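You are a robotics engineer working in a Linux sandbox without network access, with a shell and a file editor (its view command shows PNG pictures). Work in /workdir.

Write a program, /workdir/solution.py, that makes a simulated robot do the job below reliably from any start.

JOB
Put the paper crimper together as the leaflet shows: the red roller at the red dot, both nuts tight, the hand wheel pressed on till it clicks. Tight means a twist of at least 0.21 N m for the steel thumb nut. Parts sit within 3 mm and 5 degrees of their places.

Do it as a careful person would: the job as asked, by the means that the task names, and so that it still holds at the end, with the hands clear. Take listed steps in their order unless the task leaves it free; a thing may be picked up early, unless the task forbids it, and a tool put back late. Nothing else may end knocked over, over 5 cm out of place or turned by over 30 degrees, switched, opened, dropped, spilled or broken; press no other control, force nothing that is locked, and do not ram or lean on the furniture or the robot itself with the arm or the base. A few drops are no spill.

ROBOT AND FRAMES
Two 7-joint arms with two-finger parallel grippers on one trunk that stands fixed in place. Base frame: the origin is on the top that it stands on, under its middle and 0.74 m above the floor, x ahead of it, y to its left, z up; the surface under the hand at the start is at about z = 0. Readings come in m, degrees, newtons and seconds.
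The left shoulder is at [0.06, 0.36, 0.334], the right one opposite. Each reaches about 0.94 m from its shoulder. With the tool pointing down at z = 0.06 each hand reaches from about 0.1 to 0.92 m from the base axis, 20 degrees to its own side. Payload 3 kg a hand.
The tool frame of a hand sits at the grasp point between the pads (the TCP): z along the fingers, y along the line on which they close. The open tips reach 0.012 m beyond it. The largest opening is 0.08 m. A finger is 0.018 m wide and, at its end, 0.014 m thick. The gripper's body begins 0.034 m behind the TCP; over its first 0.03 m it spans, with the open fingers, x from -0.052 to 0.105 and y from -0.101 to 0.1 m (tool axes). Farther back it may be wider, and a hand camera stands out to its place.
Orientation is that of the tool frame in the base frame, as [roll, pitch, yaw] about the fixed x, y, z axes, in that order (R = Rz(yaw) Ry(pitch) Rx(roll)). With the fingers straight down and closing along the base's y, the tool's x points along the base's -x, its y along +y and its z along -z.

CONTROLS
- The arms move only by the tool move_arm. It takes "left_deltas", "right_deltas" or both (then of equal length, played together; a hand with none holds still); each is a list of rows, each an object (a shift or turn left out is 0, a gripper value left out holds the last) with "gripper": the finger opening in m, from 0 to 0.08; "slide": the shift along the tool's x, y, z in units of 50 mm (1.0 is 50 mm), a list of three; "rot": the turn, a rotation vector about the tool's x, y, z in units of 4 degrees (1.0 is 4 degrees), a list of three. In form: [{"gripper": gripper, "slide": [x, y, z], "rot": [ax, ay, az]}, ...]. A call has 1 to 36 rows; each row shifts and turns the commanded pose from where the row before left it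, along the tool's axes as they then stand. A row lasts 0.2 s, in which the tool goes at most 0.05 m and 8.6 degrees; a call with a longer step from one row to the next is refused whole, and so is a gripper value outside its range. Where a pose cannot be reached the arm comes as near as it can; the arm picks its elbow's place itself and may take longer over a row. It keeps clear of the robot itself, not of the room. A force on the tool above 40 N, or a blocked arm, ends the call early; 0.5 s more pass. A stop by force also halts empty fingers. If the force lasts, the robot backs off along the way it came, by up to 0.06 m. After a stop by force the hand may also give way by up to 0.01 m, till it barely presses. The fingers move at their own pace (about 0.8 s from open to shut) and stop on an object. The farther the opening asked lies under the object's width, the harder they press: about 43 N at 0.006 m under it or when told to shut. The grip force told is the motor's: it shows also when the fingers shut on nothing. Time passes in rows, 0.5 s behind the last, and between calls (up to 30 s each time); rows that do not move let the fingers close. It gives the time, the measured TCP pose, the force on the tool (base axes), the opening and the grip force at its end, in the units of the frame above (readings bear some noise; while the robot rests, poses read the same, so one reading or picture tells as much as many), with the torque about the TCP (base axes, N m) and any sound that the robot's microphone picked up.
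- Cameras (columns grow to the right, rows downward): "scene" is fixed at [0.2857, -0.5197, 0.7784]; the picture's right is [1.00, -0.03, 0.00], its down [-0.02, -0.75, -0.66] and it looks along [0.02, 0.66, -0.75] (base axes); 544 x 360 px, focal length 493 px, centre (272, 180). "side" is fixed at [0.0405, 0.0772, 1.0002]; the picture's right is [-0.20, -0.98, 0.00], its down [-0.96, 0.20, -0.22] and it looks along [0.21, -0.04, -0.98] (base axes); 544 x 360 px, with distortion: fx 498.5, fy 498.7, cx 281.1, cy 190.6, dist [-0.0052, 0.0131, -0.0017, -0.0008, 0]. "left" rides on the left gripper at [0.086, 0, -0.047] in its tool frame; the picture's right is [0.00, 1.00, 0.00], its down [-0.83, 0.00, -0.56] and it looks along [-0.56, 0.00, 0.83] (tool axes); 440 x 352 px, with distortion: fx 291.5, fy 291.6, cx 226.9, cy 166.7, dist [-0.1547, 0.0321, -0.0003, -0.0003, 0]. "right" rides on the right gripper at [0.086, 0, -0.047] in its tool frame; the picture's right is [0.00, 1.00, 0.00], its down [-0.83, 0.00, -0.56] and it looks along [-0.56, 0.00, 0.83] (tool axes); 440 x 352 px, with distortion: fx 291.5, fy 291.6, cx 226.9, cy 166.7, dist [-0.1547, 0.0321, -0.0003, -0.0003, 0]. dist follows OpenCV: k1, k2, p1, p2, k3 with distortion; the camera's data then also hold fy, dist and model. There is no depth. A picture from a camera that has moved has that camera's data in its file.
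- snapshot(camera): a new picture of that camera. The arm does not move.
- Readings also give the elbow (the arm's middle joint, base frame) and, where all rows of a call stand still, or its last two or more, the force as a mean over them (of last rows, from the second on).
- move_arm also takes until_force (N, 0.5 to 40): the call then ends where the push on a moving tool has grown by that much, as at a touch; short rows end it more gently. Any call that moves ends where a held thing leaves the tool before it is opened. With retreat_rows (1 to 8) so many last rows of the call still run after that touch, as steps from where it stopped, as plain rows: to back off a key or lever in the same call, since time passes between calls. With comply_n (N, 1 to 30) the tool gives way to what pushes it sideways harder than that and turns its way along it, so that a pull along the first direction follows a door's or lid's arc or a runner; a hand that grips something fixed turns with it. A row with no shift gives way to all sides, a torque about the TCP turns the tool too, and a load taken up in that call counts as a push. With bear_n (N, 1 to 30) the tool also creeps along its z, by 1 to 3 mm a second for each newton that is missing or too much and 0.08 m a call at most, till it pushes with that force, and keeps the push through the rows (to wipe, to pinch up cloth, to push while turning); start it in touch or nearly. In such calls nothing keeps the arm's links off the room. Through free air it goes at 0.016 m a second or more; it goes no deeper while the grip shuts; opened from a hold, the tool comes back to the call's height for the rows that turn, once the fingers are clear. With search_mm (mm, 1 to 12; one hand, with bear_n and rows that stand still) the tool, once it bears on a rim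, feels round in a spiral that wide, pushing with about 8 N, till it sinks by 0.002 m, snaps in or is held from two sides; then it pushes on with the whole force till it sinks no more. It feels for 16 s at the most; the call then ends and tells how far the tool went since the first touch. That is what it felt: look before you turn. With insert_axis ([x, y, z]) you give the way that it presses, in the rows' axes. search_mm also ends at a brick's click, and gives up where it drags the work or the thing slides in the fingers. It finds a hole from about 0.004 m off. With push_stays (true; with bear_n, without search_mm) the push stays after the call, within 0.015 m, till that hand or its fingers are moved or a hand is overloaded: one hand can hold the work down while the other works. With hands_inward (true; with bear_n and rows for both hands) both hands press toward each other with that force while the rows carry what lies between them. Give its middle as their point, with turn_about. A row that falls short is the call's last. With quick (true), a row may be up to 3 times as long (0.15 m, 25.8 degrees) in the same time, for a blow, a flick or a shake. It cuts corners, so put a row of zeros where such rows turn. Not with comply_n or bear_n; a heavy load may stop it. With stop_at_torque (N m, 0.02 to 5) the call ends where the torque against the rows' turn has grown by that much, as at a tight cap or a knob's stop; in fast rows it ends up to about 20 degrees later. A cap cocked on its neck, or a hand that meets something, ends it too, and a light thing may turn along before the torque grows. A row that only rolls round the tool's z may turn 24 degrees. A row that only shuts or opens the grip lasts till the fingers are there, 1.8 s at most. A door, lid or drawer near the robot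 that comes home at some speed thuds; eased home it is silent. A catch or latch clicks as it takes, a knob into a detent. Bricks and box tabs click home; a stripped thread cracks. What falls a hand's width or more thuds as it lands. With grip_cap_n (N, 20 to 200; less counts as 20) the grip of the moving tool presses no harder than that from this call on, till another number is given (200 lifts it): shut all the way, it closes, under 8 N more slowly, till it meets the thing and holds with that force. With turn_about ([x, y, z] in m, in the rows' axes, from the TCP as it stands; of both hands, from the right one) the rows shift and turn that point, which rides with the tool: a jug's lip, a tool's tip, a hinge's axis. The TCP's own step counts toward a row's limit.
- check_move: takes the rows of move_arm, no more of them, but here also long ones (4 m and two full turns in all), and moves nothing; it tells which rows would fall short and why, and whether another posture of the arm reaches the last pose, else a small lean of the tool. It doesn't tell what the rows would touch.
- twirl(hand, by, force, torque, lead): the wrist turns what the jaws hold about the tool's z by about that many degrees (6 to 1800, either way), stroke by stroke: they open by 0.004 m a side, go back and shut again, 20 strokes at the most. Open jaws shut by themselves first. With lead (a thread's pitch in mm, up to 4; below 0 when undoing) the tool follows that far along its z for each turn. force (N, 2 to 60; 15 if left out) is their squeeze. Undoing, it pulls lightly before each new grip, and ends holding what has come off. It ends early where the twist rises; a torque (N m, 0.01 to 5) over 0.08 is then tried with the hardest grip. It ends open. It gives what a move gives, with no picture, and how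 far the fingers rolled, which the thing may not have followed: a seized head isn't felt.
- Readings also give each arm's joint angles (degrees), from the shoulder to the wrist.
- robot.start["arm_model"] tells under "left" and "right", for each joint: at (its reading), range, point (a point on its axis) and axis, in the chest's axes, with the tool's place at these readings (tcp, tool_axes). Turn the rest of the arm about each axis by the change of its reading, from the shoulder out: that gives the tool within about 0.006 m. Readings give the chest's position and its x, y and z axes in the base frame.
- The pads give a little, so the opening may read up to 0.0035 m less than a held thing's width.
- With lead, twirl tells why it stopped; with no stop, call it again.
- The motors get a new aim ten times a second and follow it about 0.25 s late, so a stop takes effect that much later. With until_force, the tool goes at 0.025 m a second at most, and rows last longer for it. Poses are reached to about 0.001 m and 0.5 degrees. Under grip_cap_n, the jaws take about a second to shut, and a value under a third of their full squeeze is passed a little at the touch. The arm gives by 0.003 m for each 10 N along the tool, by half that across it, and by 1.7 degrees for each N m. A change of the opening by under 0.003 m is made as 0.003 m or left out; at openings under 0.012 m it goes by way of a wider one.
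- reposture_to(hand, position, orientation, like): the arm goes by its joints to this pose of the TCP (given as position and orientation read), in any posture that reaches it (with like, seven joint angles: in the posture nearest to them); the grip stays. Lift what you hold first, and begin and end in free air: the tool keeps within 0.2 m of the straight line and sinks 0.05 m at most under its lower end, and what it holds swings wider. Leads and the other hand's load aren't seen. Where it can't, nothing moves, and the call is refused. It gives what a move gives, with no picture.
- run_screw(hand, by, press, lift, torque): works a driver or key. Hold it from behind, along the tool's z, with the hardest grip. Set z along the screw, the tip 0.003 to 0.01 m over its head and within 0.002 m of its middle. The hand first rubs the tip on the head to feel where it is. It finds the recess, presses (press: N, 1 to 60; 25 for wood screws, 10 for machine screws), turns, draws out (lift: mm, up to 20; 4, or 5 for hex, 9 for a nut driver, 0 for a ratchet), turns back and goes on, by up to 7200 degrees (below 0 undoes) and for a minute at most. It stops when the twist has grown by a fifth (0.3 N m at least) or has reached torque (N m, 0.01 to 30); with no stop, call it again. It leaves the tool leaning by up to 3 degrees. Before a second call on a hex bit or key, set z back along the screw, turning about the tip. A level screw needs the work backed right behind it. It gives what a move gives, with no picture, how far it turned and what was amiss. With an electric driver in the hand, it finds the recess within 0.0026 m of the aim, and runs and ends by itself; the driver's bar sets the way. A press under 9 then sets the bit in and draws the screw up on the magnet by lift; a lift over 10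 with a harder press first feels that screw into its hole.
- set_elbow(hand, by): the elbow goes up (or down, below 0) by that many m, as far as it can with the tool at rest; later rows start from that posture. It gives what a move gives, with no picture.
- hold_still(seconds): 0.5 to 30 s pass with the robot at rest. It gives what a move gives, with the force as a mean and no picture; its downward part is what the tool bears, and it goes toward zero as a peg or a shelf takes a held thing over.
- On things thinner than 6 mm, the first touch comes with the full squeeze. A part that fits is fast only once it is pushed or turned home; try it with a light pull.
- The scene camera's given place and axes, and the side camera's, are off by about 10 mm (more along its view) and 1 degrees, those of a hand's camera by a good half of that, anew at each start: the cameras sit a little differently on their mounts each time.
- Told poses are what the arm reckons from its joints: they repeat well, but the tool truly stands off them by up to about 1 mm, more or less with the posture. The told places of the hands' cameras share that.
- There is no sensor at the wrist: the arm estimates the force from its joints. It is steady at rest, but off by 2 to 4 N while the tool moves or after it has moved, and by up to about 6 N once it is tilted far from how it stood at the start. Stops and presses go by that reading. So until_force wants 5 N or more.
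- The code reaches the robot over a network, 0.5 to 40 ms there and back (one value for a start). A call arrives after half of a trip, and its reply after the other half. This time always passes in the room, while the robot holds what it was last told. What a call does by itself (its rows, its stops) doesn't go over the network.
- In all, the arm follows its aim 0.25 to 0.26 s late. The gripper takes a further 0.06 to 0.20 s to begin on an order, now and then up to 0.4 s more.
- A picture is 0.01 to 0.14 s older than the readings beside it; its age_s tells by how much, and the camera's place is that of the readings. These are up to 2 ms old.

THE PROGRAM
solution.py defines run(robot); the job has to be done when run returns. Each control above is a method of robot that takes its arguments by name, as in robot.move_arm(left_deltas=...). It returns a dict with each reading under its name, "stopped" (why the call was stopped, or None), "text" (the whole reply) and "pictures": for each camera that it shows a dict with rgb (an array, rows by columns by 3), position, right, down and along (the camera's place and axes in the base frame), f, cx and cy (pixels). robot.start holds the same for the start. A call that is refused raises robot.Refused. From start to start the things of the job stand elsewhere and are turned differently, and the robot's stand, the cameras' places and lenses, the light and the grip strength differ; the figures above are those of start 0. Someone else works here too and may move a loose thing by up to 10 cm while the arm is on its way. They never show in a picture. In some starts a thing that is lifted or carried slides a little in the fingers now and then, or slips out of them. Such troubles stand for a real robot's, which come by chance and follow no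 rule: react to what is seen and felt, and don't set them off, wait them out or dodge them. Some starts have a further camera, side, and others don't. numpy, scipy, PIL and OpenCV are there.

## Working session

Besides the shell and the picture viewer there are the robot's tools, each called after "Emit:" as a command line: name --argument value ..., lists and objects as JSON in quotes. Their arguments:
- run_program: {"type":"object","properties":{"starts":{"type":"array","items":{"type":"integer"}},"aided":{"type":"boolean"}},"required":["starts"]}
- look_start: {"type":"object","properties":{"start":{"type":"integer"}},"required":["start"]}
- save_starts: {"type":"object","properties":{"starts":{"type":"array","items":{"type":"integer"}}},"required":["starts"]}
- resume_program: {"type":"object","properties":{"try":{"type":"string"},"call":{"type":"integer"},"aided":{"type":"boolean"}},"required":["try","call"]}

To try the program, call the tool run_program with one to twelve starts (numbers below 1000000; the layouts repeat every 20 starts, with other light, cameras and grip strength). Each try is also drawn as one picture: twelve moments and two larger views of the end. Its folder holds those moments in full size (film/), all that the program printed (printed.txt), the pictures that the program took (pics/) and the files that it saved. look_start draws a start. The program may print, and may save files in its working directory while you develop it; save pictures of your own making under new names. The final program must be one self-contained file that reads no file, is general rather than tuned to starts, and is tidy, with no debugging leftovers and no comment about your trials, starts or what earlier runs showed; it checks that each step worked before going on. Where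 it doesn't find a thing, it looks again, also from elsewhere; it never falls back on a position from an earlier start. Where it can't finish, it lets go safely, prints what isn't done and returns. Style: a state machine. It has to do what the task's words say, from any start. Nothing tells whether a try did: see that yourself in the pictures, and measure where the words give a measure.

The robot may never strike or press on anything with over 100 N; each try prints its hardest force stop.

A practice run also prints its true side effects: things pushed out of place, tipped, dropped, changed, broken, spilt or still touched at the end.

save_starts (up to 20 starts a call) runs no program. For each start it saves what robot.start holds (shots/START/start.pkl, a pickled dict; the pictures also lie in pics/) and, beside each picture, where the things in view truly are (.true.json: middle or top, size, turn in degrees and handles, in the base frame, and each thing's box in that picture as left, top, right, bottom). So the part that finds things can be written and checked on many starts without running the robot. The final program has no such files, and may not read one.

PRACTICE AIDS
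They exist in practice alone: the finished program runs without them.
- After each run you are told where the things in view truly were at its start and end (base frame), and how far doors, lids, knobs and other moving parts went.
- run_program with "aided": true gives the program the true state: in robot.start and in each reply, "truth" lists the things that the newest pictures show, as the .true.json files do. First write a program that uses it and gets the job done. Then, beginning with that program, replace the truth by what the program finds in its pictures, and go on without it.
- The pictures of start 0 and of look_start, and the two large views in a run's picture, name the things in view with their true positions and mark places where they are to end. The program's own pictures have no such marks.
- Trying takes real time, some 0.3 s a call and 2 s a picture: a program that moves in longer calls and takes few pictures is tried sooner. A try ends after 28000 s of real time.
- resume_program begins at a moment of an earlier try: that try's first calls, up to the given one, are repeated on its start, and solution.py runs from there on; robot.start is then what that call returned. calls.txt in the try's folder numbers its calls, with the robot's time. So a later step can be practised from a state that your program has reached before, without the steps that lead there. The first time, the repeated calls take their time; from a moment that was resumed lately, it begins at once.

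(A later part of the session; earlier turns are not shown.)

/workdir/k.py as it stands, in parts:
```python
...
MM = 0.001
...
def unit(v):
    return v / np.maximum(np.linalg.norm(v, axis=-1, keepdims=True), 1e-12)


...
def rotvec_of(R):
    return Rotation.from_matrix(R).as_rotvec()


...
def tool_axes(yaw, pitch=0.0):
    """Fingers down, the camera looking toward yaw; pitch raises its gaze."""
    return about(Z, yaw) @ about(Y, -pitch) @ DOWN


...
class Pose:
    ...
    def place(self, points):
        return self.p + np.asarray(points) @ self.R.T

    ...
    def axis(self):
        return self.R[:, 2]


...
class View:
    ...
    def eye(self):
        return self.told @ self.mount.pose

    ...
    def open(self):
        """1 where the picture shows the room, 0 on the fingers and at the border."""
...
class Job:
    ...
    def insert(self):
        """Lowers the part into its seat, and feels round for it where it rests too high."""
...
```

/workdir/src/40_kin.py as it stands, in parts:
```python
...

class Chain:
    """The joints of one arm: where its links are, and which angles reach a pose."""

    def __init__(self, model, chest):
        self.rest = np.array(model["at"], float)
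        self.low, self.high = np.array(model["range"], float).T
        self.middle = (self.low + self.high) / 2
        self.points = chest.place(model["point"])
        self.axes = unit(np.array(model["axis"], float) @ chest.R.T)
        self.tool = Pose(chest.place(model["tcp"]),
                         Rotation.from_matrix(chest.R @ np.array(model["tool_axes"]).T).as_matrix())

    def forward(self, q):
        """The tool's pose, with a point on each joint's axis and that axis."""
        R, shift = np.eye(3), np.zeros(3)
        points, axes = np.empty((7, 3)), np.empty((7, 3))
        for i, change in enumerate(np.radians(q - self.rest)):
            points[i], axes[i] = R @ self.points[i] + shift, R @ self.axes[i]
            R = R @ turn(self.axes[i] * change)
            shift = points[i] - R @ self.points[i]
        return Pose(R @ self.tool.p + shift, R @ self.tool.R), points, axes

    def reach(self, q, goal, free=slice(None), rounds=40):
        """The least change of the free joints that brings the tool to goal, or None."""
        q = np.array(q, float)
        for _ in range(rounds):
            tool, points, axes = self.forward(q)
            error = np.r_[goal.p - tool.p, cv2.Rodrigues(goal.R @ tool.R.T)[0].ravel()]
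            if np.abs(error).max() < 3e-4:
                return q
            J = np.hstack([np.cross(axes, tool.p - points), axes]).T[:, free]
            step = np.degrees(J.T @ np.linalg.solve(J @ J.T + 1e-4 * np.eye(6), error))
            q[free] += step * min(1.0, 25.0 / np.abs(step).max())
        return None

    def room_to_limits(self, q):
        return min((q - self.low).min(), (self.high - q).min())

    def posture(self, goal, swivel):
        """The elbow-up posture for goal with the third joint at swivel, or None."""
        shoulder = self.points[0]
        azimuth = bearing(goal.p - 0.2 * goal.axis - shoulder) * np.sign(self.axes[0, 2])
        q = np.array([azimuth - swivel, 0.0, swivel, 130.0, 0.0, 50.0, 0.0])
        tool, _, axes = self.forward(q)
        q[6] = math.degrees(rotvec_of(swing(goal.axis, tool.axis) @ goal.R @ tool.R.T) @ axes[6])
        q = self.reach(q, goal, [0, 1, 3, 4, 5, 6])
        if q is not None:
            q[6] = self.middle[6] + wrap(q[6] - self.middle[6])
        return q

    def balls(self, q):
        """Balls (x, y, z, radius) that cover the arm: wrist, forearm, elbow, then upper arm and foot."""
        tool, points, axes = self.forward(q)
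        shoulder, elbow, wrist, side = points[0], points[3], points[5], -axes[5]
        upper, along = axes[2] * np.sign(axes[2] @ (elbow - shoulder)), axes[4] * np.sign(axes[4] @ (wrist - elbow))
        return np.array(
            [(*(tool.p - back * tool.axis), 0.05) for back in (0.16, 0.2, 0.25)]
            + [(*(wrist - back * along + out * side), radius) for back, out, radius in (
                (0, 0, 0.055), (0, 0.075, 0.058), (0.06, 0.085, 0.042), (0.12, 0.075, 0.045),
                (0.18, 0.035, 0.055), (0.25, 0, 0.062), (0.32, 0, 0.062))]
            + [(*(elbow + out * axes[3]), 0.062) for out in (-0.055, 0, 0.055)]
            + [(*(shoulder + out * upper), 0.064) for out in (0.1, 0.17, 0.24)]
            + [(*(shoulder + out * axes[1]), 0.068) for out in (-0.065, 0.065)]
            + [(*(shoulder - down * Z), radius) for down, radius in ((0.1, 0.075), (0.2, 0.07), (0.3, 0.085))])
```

```bash
cd /workdir; cat src/20_fit.py src/25_find.py
```

```text
# ---------------------------------------------------------------- fitting shapes to pictures

def freedom(shifts=(), spins=()):
    """The ways in which a fit may move a thing, as columns scaled to the doubt in each.

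    Shifts are vectors in m, spins are vectors in degrees.
    """
    return np.array([np.r_[shift, 0, 0, 0] for shift in shifts]
                    + [np.r_[0, 0, 0, np.radians(spin)] for spin in spins]).reshape(-1, 6).T


def on_floor(thing, doubt=5 * MM):
    """A thing at rest can slide, and turn about the vertical."""
    return freedom([X * doubt, Y * doubt], [Z * 10])


def any_way(thing):
    """A thing that leans on another can also rise and tip."""
    return np.hstack([on_floor(thing), freedom([Z * 2 * MM], [X * 6, Y * 6])])


def behind(points, eye, others, thing):
    """Which of the thing's points the other things hide from an eye."""
    hidden = np.zeros(len(points), bool)
    others = [other for other in others if other is not thing]
    offsets = np.array([other.pose.p for other in others]).reshape(-1, 3) - eye
    sight = thing.pose.p - eye
    gaps = np.linalg.norm(offsets - np.clip(offsets @ sight / (sight @ sight), 0, 1)[:, None] * sight, axis=1)
    for other, gap in zip(others, gaps):
        if gap < other.shape.size + thing.shape.size:
            hidden |= other.shape.hides(other.pose.local(points), other.pose.local(eye), -0.5 * MM)
    return hidden


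def visible_edges(thing, view, others):
    """The thing's edges in a picture: points, pixels, normals, and pixels per metre along x, y, z."""
    own_eye = thing.pose.local(view.eye.p)
    points, tangents = thing.shape.outline(own_eye)
    keep = ~thing.shape.hides(points, own_eye, -0.25 * MM)
    points, tangents = thing.pose.place(points[keep]), tangents[keep] @ thing.pose.R.T
    uv, slopes = view.slopes(points)
    keep = (sample(view.open, uv) > 0.9) & ~behind(points, view.eye.p, others, thing)
    along = unit(np.einsum("ni,nij->nj", tangents[keep], slopes[keep]))
    return points[keep], uv[keep], along[:, ::-1] * [1, -1], slopes[keep]


def alignment(view, uv, normals):
    """From -1 to 1: whether the picture has an edge across these normals at these pixels."""
    grain, across, down = sample(view.grain, uv), normals[..., 0], normals[..., 1]
    return grain[..., 0] * (across ** 2 - down ** 2) + 2 * grain[..., 1] * across * down


def nearest_edges(view, uv, normals, reach):
    """How many pixels along each normal the picture's edge lies, and how far to trust it."""
    steps = np.arange(-math.ceil(3 * reach) - 2, math.ceil(3 * reach) + 3) / 2
    profile = sample(view.image, uv[:, None] + steps[:, None] * normals[:, None])
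    rise = np.sqrt(((profile[:, 2:] - profile[:, :-2]) ** 2).mean(2))
    before, here, after = rise[:, :-2], rise[:, 1:-1], rise[:, 2:]
    appeal = (here >= before) * (here > after) * np.sqrt(here) * np.exp(-0.5 * (steps[2:-2] / reach) ** 2)
    best = np.arange(len(uv)), appeal.argmax(1)
    bend = np.maximum(2 * here[best] - before[best] - after[best], 1e-6)
    offsets = steps[2:-2][best[1]] + np.clip((after[best] - before[best]) / bend, -1, 1) / 4
    trust = np.maximum(alignment(view, uv + offsets[:, None] * normals, normals), 0) * (appeal[best] > 0)
    return offsets, trust


def shifted_edges(view, uv, normals, reach):
    """As nearest_edges, but all edges are shifted together, which holds over many pixels."""
    shifts = np.mgrid[-reach:reach + 1, -reach:reach + 1].reshape(2, -1).T
    match = alignment(view, uv + shifts[:, None], normals)
    best = (match.mean(1) - 0.03 * (shifts ** 2).sum(1) / reach ** 2).argmax()
    return normals @ shifts[best], np.maximum(match[best], 0)


def fit(things, ways, views, others=(), reaches=(3, 2, 1.5, 1, 1), mount=None):
    """Moves the things, each in its ways, till their edges match the pictures; with them a mount."""
    ends = np.cumsum([0] + [way.shape[1] for way in ways] + [6 if mount else 0])
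    moved = np.zeros(ends[-1])
    if mount:
        moved[-6:] = mount.error / MOUNT_DOUBT
    for reach in reaches:
        normal, pull = np.eye(len(moved)), -moved.copy()
        for (i, thing), view in itertools.product(enumerate(things), views):
            points, uv, normals, slopes = visible_edges(thing, view, others)
            if len(points) < 6:
                continue
            offsets, trust = (shifted_edges if reach > 3 else nearest_edges)(view, uv, normals, reach)
            rate = np.einsum("nij,nj->ni", slopes, normals)
            J = np.zeros((len(points), len(moved)))
            J[:, ends[i]:ends[i + 1]] = np.hstack([rate, np.cross(points - thing.pose.p, rate)]) @ ways[i]
            if view.mount is mount:
                eye = view.eye
                J[:, -6:] = -np.hstack([rate @ eye.R, np.cross(points - eye.p, rate) @ eye.R]) * MOUNT_DOUBT
            weight = trust / (1 + (offsets / (0.7 * reach)) ** 2)
            normal += J.T @ (J * weight[:, None])
            pull += J.T @ (weight * offsets)
        step = np.linalg.solve(normal, pull)
        moved += step
        for i, thing in enumerate(things):
            change = ways[i] @ step[ends[i]:ends[i + 1]]
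            thing.pose = Pose(thing.pose.p + change[:3], turn(change[3:]) @ thing.pose.R)
        if mount:
            mount.correct(moved[-6:] * MOUNT_DOUBT)


def agreement(thing, views, others=()):
    """From 0 to 1: the share of the thing's visible edges that the pictures bear out."""
    total, count = 0.0, 10
    for view in views:
        _, uv, normals, _ = visible_edges(thing, view, others)
        if len(uv):
            offsets, trust = nearest_edges(view, uv, normals, 1.0)
            total += (trust * np.exp(-0.5 * (offsets / 0.8) ** 2)).sum()
            count += len(uv)
    return total / count


def best_shift(thing, shifts, views, others=()):
    """The shift among those given at which the edges match best, and how well they do."""
    total, count = np.zeros(len(shifts)), 10
    for view in views:
        _, uv, normals, slopes = visible_edges(thing, view, others)
        if len(uv):
            total += alignment(view, uv + np.tensordot(shifts, slopes, (1, 1)), normals).sum(1)
            count += len(uv)
    return shifts[total.argmax()], total.max() / count


def lattice(*spans):
    """All sums of steps along some directions; each span is (direction, reach, step)."""
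    lines = [np.arange(-round(reach / step), round(reach / step) + 1)[:, None] * step * direction
             for direction, reach, step in spans]
    return np.array([sum(parts) for parts in itertools.product(*lines)])


# ---------------------------------------------------------------- finding things

CELL = 2.5 * MM
GRID = np.stack(np.meshgrid(np.arange(*AREA[0], CELL), np.arange(*AREA[1], CELL), [0.0], indexing="ij"), -1)[:, :, 0]


def consensus(views, cue, layers, known=()):
    """For some layers of points: how much the pictures agree that this material is there."""
    total, seen = np.zeros((2, *layers.shape[:-1]), np.float32)
    for view in views:
        shown = view.open_without(known)
        votes = sample(np.dstack([shown * view.cue(cue), shown]), view.project(layers))
        total += votes[..., 0]
        seen += votes[..., 1]
    return total / (seen + 0.5)


def levels(heights, grid=GRID):
    return np.array([grid + height * Z for height in heights], np.float32)


def rectangles(material, half, count):
    """The best rectangular patches of a map that have these half sides, as (place, yaw)."""
    material = material.copy()
    reach = math.ceil((np.linalg.norm(half) + 12 * MM) / CELL)
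    offsets = np.stack(np.mgrid[-reach:reach + 1, -reach:reach + 1], -1) * CELL
    matches = []
    for yaw in range(0, 180, 4):
        beyond = (np.abs(offsets @ about(Z, yaw)[:2, :2]) - half).max(-1)
        inside, around = beyond < 0, (beyond > 3 * MM) & (beyond < 12 * MM)
        matches.append(cv2.filter2D(material, -1, inside / inside.sum() - 0.7 * around / around.sum(),
                                    borderType=cv2.BORDER_CONSTANT))
    match, yaws = np.max(matches, 0), 4 * np.argmax(matches, 0)
    for _ in range(count):
        cell = np.unravel_index(match.argmax(), match.shape)
        if match[cell] < 0.15:
            return
        yield GRID[cell], yaws[cell]
        match[(np.abs((GRID - GRID[cell]) @ about(Z, yaws[cell]))[..., :2] < half + half.min()).all(-1)] = 0


def guess_slabs(views, shape, known=(), count=1):
    """First guesses of a flat shape's pose on the table."""
    material = consensus(views, shape.cue, levels([2 * shape.boxes[0, 1, 2]]), known)[0]
    return [resting(shape, place, 0.0, yaw=yaw) for place, yaw in rectangles(material, shape.boxes[0, 1, :2], count)]


def peaks(material, width, count):
    """The places of a map's highest hills of about that width."""
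    smooth = cv2.GaussianBlur(material, (0, 0), 0.25 * width / CELL)
    tops = np.argwhere((smooth == ndimage.maximum_filter(smooth, round(width / CELL))) & (smooth > 0.2))
    return [GRID[tuple(cell)] for cell in sorted(tops, key=lambda cell: -smooth[tuple(cell)])[:count]]


def floors_under(place, known, margin=0.0):
    """The heights at which something may lie at a place: the table, and the tops of flat things there."""
    floors = {0.0}
    for thing in known:
        if thing.shape in (BASE, PLATE, BLOCK):
            offset = np.abs(thing.pose.local(place * (1, 1, 0) + thing.pose.p[2] * Z))
            floors |= {round(thing.pose.p[2] + high[2], 3) for _, high in thing.shape.boxes
                       if (offset[:2] < high[:2] + margin).all()}
    return sorted(floors)


def ways_to_lie(shape, place, known):
    """Two lists of guesses for a small round part at a place: the likely ones, and the rest."""
    floors = floors_under(place, known, shape.radius)
    stacked = [2 * other.half for other in (BUSH, NUT, WHEEL)]
    return ([resting(shape, place, floor) for floor in floors + stacked],
            [resting(shape, place, floor, tilt, yaw) for floor in floors for tilt in shape.tilts[1:]
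             for yaw in (range(0, 360, 15) if tilt % 180 else [0])])


def ways_to_stand(shape, place, known):
    """As ways_to_lie for a long round part; a roller may stand with its shaft in a hole."""
    floors = floors_under(place, known, 8 * MM)
    floors += [floor - 20 * MM for floor in floors if floor > 20 * MM and shape is not SLEEVE]
    return ([resting(shape, place, floor, tilt) for floor in floors for tilt in shape.tilts if tilt != 90],)


def guess_rounds(views, shape, known, count):
    """First guesses of a round shape's pose: for each likely place, the ways it may lie there."""
    alike = [thing for thing in known if thing.shape is LEAFLET
             or thing.shape.is_round and shape.cue in (thing.shape.cue, "pale")]
    if shape.half < 0.03:
        yield from (ways_to_lie(shape, thing.pose.p, known) for thing in known
                    if thing.shape.is_round and not thing.fixed and abs(thing.foot - 2 * shape.half) < 2.5 * MM
                    and floors_under(thing.pose.p, known, thing.shape.radius) == [0.0])
        floors = [0.0, 0.01, 0.018, 0.026] + [thing.top for thing in known if thing.shape is PLATE and thing.fixed]
        material = consensus(views, shape.cue, levels(np.array(floors) + 1.6 * shape.half), alike).max(0)
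        yield from (ways_to_lie(shape, place, known) for place in peaks(material, 2 * shape.radius, count))
        return
    maps = consensus(views, shape.cue, levels([shape.radius, 0.04, 0.06, 0.08]), alike)
    yield from (ways_to_stand(shape, place, known) for place in peaks(maps[1:].mean(0), 2 * shape.radius, count))
    bottom, top = shape.rounds[shape.rounds[:, 4].argmax(), 2:4]
    for place, yaw in rectangles(maps[0], np.array([(top - bottom) / 2, shape.radius]), count):
        yield ([resting(shape, place - (top + bottom) / 2 * heading(way), floor, 90, way)
                for floor in floors_under(place, known) for way in yaw + np.array([-4, 0, 4, 176, 180, 184])],)


def best_views(thing, views, others, count):
    """The pictures that show most of the thing, and largest."""
    views = [view for view in views if view.shows(thing.skin[::9]).any()]
    worth = [len(visible_edges(thing, view, others)[0]) / np.linalg.norm(view.eye.p - thing.pose.p) for view in views]
    return [views[i] for i in np.argsort(worth)[::-1][:count] if worth[i] > 0]


def colouring(thing, views, others):
    """From 0 to 1: how much of a round thing's thickest part has the colour of its material."""
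    x, y, bottom, top, radius = thing.shape.rounds[thing.shape.rounds[:, 4].argmax()]
    heights = np.linspace(bottom, top, 7)[1:-1]
    points = thing.pose.place(np.vstack([circle(x, y, z, 0.75 * radius, 1.0)[0] for z in heights]))
    votes = [[0.0]]
    for view in views:
        keep = view.shows(points) & ~behind(points, view.eye.p, others, thing)
        votes.append(sample(view.cue(thing.shape.cue), view.project(points))[keep])
    return np.concatenate(votes).mean()


def likeness(thing, views, others):
    """From 0 to 1: how well the pictures bear the thing out, in edges and in colour."""
    colour = min(1.0, 2.5 * colouring(thing, views, others)) if thing.shape.is_round else 1.0
    return colour * agreement(thing, views, others)


def overlaps(thing, others):
    """Whether a good part of the thing would lie inside another."""
    points = thing.pose.p + 0.8 * (thing.skin[::3] - thing.pose.p)
    return any(other.shape.holds(other.pose.local(points)).mean() > 0.15
               for other in others if other is not thing and other.shape is not PEG)


def settle(rounds, views, known):
    """Fits the guesses for one place, a list at a time till one is sure, and gives the best or None."""
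    shifts = lattice((X, 9 * MM, 1.5 * MM), (Y, 9 * MM, 1.5 * MM))
    views = best_views(max(rounds[0], key=lambda guess: guess.foot), views, known, 7)
    results = []
    for guesses in rounds if views else ():
        tried = []
        for guess in guesses:
            shift, match = best_shift(guess, shifts, views, known)
            tried.append((match, Thing(guess.shape, guess.pose.shifted(shift))))
        tried = [thing for _, thing in sorted(tried, key=lambda pair: -pair[0])]
        for thing in {*tried[:2], *{round(thing.tilt): thing for thing in tried[::-1]}.values()}:
            fit([thing], [on_floor(thing)], views, known, (2, 1.5, 1, 1))
            thing.score = 0.0 if overlaps(thing, known) else likeness(thing, views, known)
            results.append(thing)
        best = max(results, key=lambda thing: thing.score, default=None)
        if best and best.score > SURE + 0.05:
            return best
    if not results or best.score < 0.8 * SUSPECTED:
        return None
    leaning = replace(best)
    fit([leaning], [any_way(leaning)], views, known, (3, 2, 2, 1.5, 1, 1))
    leaning.score = likeness(leaning, views, known)
    return leaning if leaning.score > best.score + 0.08 and not overlaps(leaning, known) else best


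def find_parts(views, shape, known, count):
    """Up to count parts of that shape besides those known, best first."""
    if shape.is_round:
        places = guess_rounds(views, shape, known, count + 5)
    else:
        places = (([replace(guess, pose=guess.pose.shifted(floor * Z)) for floor in floors_under(guess.pose.p, known)],)
                  for guess in guess_slabs(views, shape, known, count + 2))
    found = []
    for rounds in places:
        thing = settle(rounds, views, known)
        if thing and thing.score > SUSPECTED and not mistaken(thing, views, known):
            found = [other for other in found if other.score > thing.score or not overlaps(other, [thing])]
            found += [] if overlaps(thing, found) else [thing]
        if sum(other.score > SURE for other in found) >= count:
            break
    return sorted(found, key=lambda thing: -thing.score)[:count]


def mistaken(thing, views, known):
    """Whether a supposed bush looks more like a brass nut, which is no part of this kit."""
    if thing.shape is not BUSH or thing.score > SURE:
        return False
    rival = settle([[resting(BRASS_NUT, thing.pose.p, 0.0)]], views, known)
    return rival is not None and rival.score > thing.score


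def find_dot(views, base, known):
    """The side of the base's x (1 or -1) on which the red dot is; None if no dot shows."""
    places = list(itertools.product((1, -1), (1, -1)))
    spots = np.array([circle(15.5 * MM * side, 22 * MM * edge, 9 * MM, 2 * MM)[0] for side, edge in places])
    redness = consensus(views, "red", base.pose.place(spots), [thing for thing in known if thing is not base]).mean(1)
    return places[redness.argmax()][0] if redness.max() > 0.3 + np.sort(redness)[-2] else None


def line_match(views, points, direction, known=()):
    """How well the pictures show an edge along direction, for each row of points."""
    total, seen = np.zeros((2, *points.shape[:-2]))
    for view in views:
        uv = view.project(points)
        normals = unit(view.project(points + MM * direction) - uv)[..., ::-1] * [1, -1]
        shown = sample(view.open_without(known), uv) * (view.eye.local(points)[..., 2] > 0.05)
        total += (shown * alignment(view, uv, normals)).sum(-1)
        seen += shown.sum(-1)
    return total / (seen + 0.3 * points.shape[-2])


def first_hill(values):
    """The index of the first hill that is nearly as high as the highest."""
    first = np.argmax(values > 0.6 * values.max())
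    return first + np.argmax(values[first:first + 4])


def find_leaflet(views, base, known):
    """The easel behind the base, by its foot line, its two side edges and its green pictures."""
    starts = base.pose.p * (1, 1, 0) + np.arange(0.09, 0.24, MM)[:, None] * X
    yaws = np.arange(-6.0, 6.1, 0.5)
    along = np.array([heading(90 + yaw) for yaw in yaws])[:, None, None]
    match = line_match(views, starts[:, None] + np.linspace(-0.14, 0.14, 30)[:, None] * along, along, known)
    row = match.max(1).argmax()
    R = about(Z, yaws[row]) @ about(Y, LEAFLET_LEAN - 90)
    length, width = 2 * LEAFLET.boxes[0, 1, :2]
    feet = starts[first_hill(match[row])] + np.arange(-width, width, MM)[:, None] * R[:, 1]
    face = feet[:, None] + np.linspace(0.0, 0.15, 25)[:, None] * R[:, 0]
    sides = ndimage.maximum_filter1d(line_match(views, face, R[:, 0], known), 5)
    green = np.cumsum(consensus(views, "green", face, known).sum(1))
    apart = round(width / MM)
    between = green[apart:] - green[:-apart]
    middle = feet[(sides[apart:] + sides[:-apart] + between / (between.max() + 1e-6)).argmax() + apart // 2]
    return Thing(LEAFLET, Pose(middle + length / 2 * R[:, 0], R), fixed=True)


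def find_wall(views, known):
    """The y of the foot of the wall on the left, as far out as the table can be seen."""
    ys = NEAREST_WALLS[1] + np.arange(-0.06, 0.17, MM)
    match = line_match(views, ys[:, None, None] * Y + np.linspace(0.2, 0.6, 40)[:, None] * X, X, known)
    return ys[first_hill(match)]


def find_clutter(views, known):
    """Points of whatever else stands on the bench: all pictures show something unknown there."""
    layers = levels(np.arange(0.015, 0.14, 0.015), GRID[::3, ::3])
    busy = consensus(views, "busy", layers, known) > 0.6
    points = layers[ndimage.binary_opening(np.logical_and.accumulate(busy), np.ones((1, 2, 2)))]
    apart = cKDTree(np.vstack([thing.skin[:, :2] for thing in known])).query(points[:, :2])[0]
    return np.vstack([points[apart > 0.03] + rise * Z for rise in (0.0, 0.012)])
```

```bash
cd /workdir; cat truth.py; cat t10.py; cat data.py; ls; ls v | head -40; ls runs
```

```text
import json,glob,pickle
def things(i):
    out={}
    for f in sorted(glob.glob(f'/workdir/shots/{i}/pics/*.true.json')):
        for t in json.load(open(f))['things']:
            out[(t['name'],tuple(t['centre']))]=t
    return [out[k] for k in sorted(out)]
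if __name__=='__main__':
  for i in range(20):
    d=pickle.load(open(f'shots/{i}/start.pkl','rb'))
    print('---',i,list(d['pictures']),d['left_position'],d['right_position'],d['chest position'])
    for t in things(i):
        print('  ',t['name'],t['centre'],t['size'] if i==0 or t['tilt'] else '',t['yaw'],t['tilt'] or '',{k:v for k,v in t.items() if k not in('name','centre','size','yaw','tilt','box','foot_top_z')} or '')
from rl import *
V=views('024'); rng=np.random.default_rng(0); S={}; A={}
for v in [v for v in V if v.tag=='approach'][:44]:
    for t in v.things:
        if t.fixed: continue
        o=[x for x in v.things if x is not t]
        x=true_of(t,v.truth)
        if not shown(t,v,o) or not x or np.linalg.norm(x['centre']-t.pose.p)>.005: continue
        tr=replace(t); fit([tr],[on_floor(tr)],[v],o); S.setdefault(t.shape.name,[]).append((agreement(tr,[v],o),likeness(tr,[v],o)))
        for k in range(3):
            tr=replace(t,pose=t.pose.shifted(heading(rng.uniform(0,360))*rng.uniform(.015,.05)))
            if shown(tr,v,o) and not overlaps(tr,o):
                fit([tr],[on_floor(tr)],[v],o); A.setdefault(t.shape.name,[]).append((agreement(tr,[v],o),likeness(tr,[v],o)))
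np.set_printoptions(precision=2)
for k in S: print(k,len(S[k]),'present',np.percentile(S[k],[0,10,50],axis=0).T.ravel(),'absent',np.percentile(A[k],[50,90,100],axis=0).T.ravel())
sv=[v for v in V if v.tag=='survey' and 40<v.n<=76]; K=sv[0].things
print([desc(t) for t in find_parts(sv[:9],NUT,K,1)],[desc(t) for t in find_parts(sv,NUT,K,1)])
for r in guess_rounds(sv[:9],NUT,K,6): t=settle(r,sv[:9],K); print(r[0][0].pose.p*1e3,t and desc(t))
from k import *
import k as K, pickle, glob, truth
STARTS=[0,1,2,4,6,7,9,11,12,13,15,16,17]
def load(i):
    f=f'runs/011_start{i}/views.pkl' if i!=6 else 'runs/010_start6/views.pkl'
    raw=pickle.load(open('/workdir/'+f,'rb'))
    mounts={'left':Mount(),'right':Mount()}
    vs=[]; tr={}
    for x in raw:
        v=View(x['pic'],mounts[x['hand']],Pose(x['p'],x['R']),x['w']); v.tag=x['tag']; v.hand=x['hand']; vs.append(v)
        for t in x['truth']: tr[(t['name'],tuple(t['centre']))]=t
    for h in mounts:
        mounts[h].grey=np.median([v.table_colour() for v in vs if v.hand==h and v.tag=='survey'],axis=0)
    return vs,mounts,[tr[k] for k in sorted(tr)]
build.sh
cal.pkl
cam.py
data.py
dev.py
dev_collect.py
dims.py
draw.py
ex0.py
ex1.py
k.py
lib0.py
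mont.py
o1
o2
pics
rl.py
runs
shots
show.py
solution.py
src
start0
t1.py
t10.py
t2.py
t3.py
t4.py
t5.py
t6.py
t7.py
t8.py
t9.py
t_kin.py
truth.py
v
found0.pkl
found1.pkl
found11.pkl
found12.pkl
found13.pkl
found15.pkl
found16.pkl
found17.pkl
found2.pkl
found4.pkl
found6.pkl
found7.pkl
found9.pkl
leaf.png
m.png
prof
scene_0.png
scene_12.png
scene_18.png
scene_6.png
side_0.png
side_12.png
side_18.png
side_6.png
truth.txt
002_start7
003_start0
004_start0
005_start7
006_start12
007_start8
008_start8
009_start0
009_start1
010_start6
011_start0
011_start1
011_start11
011_start12
011_start13
011_start15
011_start16
011_start17
011_start2
011_start4
011_start7
011_start9
012_start18
013_start18
014_start18
015_start18
016_start18
017_start18
018_start18
019_start18
020_start18
021_start18
022_start18
023_start8
024_start8
```

```bash
cd /workdir; cp -r src src_ctx3; python - <<'E'
import re
p='src/40_kin.py'; s=open(p).read()
a=s.index("        self.points = chest.place"); b=s.index("    def room_to_limits")
s=s[:a]+'''        self.points = chest.place(model["point"])
        self.axes = unit(np.array(model["axis"], float) @ chest.R.T)
        self.tool = Pose(chest.place(model["tcp"]),
                         Rotation.from_matrix(chest.R @ np.array(model["tool_axes"]).T).as_matrix())
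        self.lines = np.dstack([np.c_[self.points, np.ones(7)], np.c_[self.axes, np.zeros(7)]])
        self.twists = np.zeros((7, 4, 4))
        self.twists[:, :3] = np.dstack([np.cross(np.eye(3), self.axes[:, None]), np.cross(self.points, self.axes)])

    def forward(self, q):
        """The tool's pose, with a point on each joint's axis and that axis."""
        angles = np.radians(q - self.rest)[:, None, None]
        turns = np.eye(4) + np.sin(angles) * self.twists + (1 - np.cos(angles)) * (self.twists @ self.twists)
        frames = np.array(list(itertools.accumulate(turns, np.matmul)))[:, :3]
        lines = frames @ self.lines
        return Pose(frames[-1, :, 3], frames[-1, :, :3]) @ self.tool, lines[..., 0], lines[..., 1]

    def reach(self, q, goal, free=slice(None), rounds=25):
        """The least change of the free joints that brings the tool to goal, or None."""
        q = np.array(q, float)
        for _ in range(rounds):
            tool, points, axes = self.forward(q)
            error = np.concatenate([goal.p - tool.p, rotvec_of(goal.R @ tool.R.T)])
            if np.abs(error).max() < 3e-4:
                return q
            (a, b, c), (x, y, z) = axes.T, (tool.p - points).T
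            J = np.array([b * z - c * y, c * x - a * z, a * y - b * x, a, b, c])[:, free]
            step = np.degrees(J.T @ np.linalg.solve(J @ J.T + 1e-4 * np.eye(6), error))
            q[free] += step * min(1.0, 25.0 / np.abs(step).max())
        return None

'''+s[b:]
s=s.replace("q = self.reach(q, goal, [0, 1, 3, 4, 5, 6])","q = self.reach(q, goal, [0, 1, 3, 4, 5, 6], 12)")
a=s.index("    def balls")
s=s[:a]+'''    def balls(self, q):
        """The tool's pose, and balls (x, y, z, radius) that cover the arm."""
        tool, points, axes = self.forward(q)
        shoulder, elbow, wrist = points[[0, 3, 5]]
        upper, along = axes[2] * np.sign(axes[2] @ (elbow - shoulder)), axes[4] * np.sign(axes[4] @ (wrist - elbow))
        balls = LINKS.copy()
        balls[:, :3] = (np.repeat([tool.p, wrist, elbow, shoulder], (3, 7, 3, 8), 0)
                        + LINKS[:, :1] * np.repeat([tool.axis, along, along, upper, Z], (3, 7, 3, 5, 3), 0)
                        + LINKS[:, 1:2] * np.repeat([axes[5], axes[3], axes[1]], (10, 3, 8), 0))
        return tool, balls
'''
s=s.replace('''class Chain:''','''# Balls that cover an arm, as (along the link, along its joint's axis, 0, radius):
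# three behind the tool, seven back from the wrist, three at the elbow, eight from the shoulder.
LINKS = MM * np.array([(-160, 0, 0, 50), (-200, 0, 0, 50), (-250, 0, 0, 50),
                       (0, 0, 0, 55), (0, -75, 0, 58), (-60, -85, 0, 42), (-120, -75, 0, 45), (-180, -35, 0, 55),
                       (-250, 0, 0, 62), (-320, 0, 0, 62), (0, -55, 0, 62), (0, 0, 0, 62), (0, 55, 0, 62),
                       (100, 0, 0, 64), (170, 0, 0, 64), (240, 0, 0, 64), (0, -65, 0, 68), (0, 65, 0, 68),
                       (-100, 0, 0, 75), (-200, 0, 0, 70), (-300, 0, 0, 85)])


class Chain:''')
open(p,'w').write(s)
E
cat > t11.py <<'E'
import importlib.util,sys,time,pickle,numpy as np,glob
def load(d,name):
    src=''.join(open(f).read() for f in sorted(glob.glob(d+'/*.py'))); open(f'/tmp/{name}.py','w').write(src)
    sys.path.insert(0,'/tmp'); return __import__(name)
A=load('src_ctx3','kold'); B=load('src','knew')
st=pickle.load(open('shots/0/start.pkl','rb'))
for h in('left','right'):
    a=A.Chain(st['arm_model'][h],A.Pose(np.array(st['chest position']),np.eye(3))); b=B.Chain(st['arm_model'][h],B.Pose(np.array(st['chest position']),np.eye(3)))
    rng=np.random.default_rng(0); q=a.rest+rng.uniform(-30,30,7)
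    print(np.abs(a.balls(q)-b.balls(q)[1]).max(), np.abs(a.forward(q)[0].R-b.forward(q)[0].R).max())
    P=[(np.array([rng.uniform(.1,.7),rng.uniform(-.3,.5),rng.uniform(0,.15)]),A.tool_axes(rng.uniform(0,360),rng.uniform(-50,25)),rng.choice([0,15,-15,30,-30,50,-50])) for _ in range(500)]
    t=time.time(); ra=[a.posture(A.Pose(p,R),s) for p,R,s in P]; t1=time.time(); rb=[b.posture(B.Pose(p,R),s) for p,R,s in P]; t2=time.time()
    ok=lambda c,q: q is not None and q[3]>28 and c.room_to_limits(q)>3
    print((t1-t)*2,(t2-t1)*2,'ms',sum(ok(a,x) for x in ra),sum(ok(b,x) for x in rb),sum(ok(a,x) and not ok(b,y) for x,y in zip(ra,rb)))
    print(a.low,a.high)
import timeit
R=A.tool_axes(30,10)
print(timeit.timeit(lambda:A.rotvec_of(R),number=1000)*1e3,timeit.timeit(lambda:A.cv2.Rodrigues(R),number=1000)*1e3,timeit.timeit(lambda:b.forward(q),number=1000)*1e3,timeit.timeit(lambda:b.balls(q),number=1000)*1e3)
E
export OMP_NUM_THREADS=1 OPENBLAS_NUM_THREADS=1; timeout 100 python t11.py
```

```text
2.220446049250313e-16 2.220446049250313e-16
12.236321449279785 3.671095848083496 ms 346 346 0
[-164.  -99. -164.    6. -164.  -33. -209.] [164.  99. 164. 174. 164. 179. 119.]
3.3306690738754696e-16 3.3306690738754696e-16
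15.766449451446533 3.0922579765319824 ms 339 339 0
[-164.  -99. -164.    6. -164.  -33. -209.] [164.  99. 164. 174. 164. 179. 119.]
140.78189999963797 87.94925400070497 68.98447400089935 179.2922990007355
```

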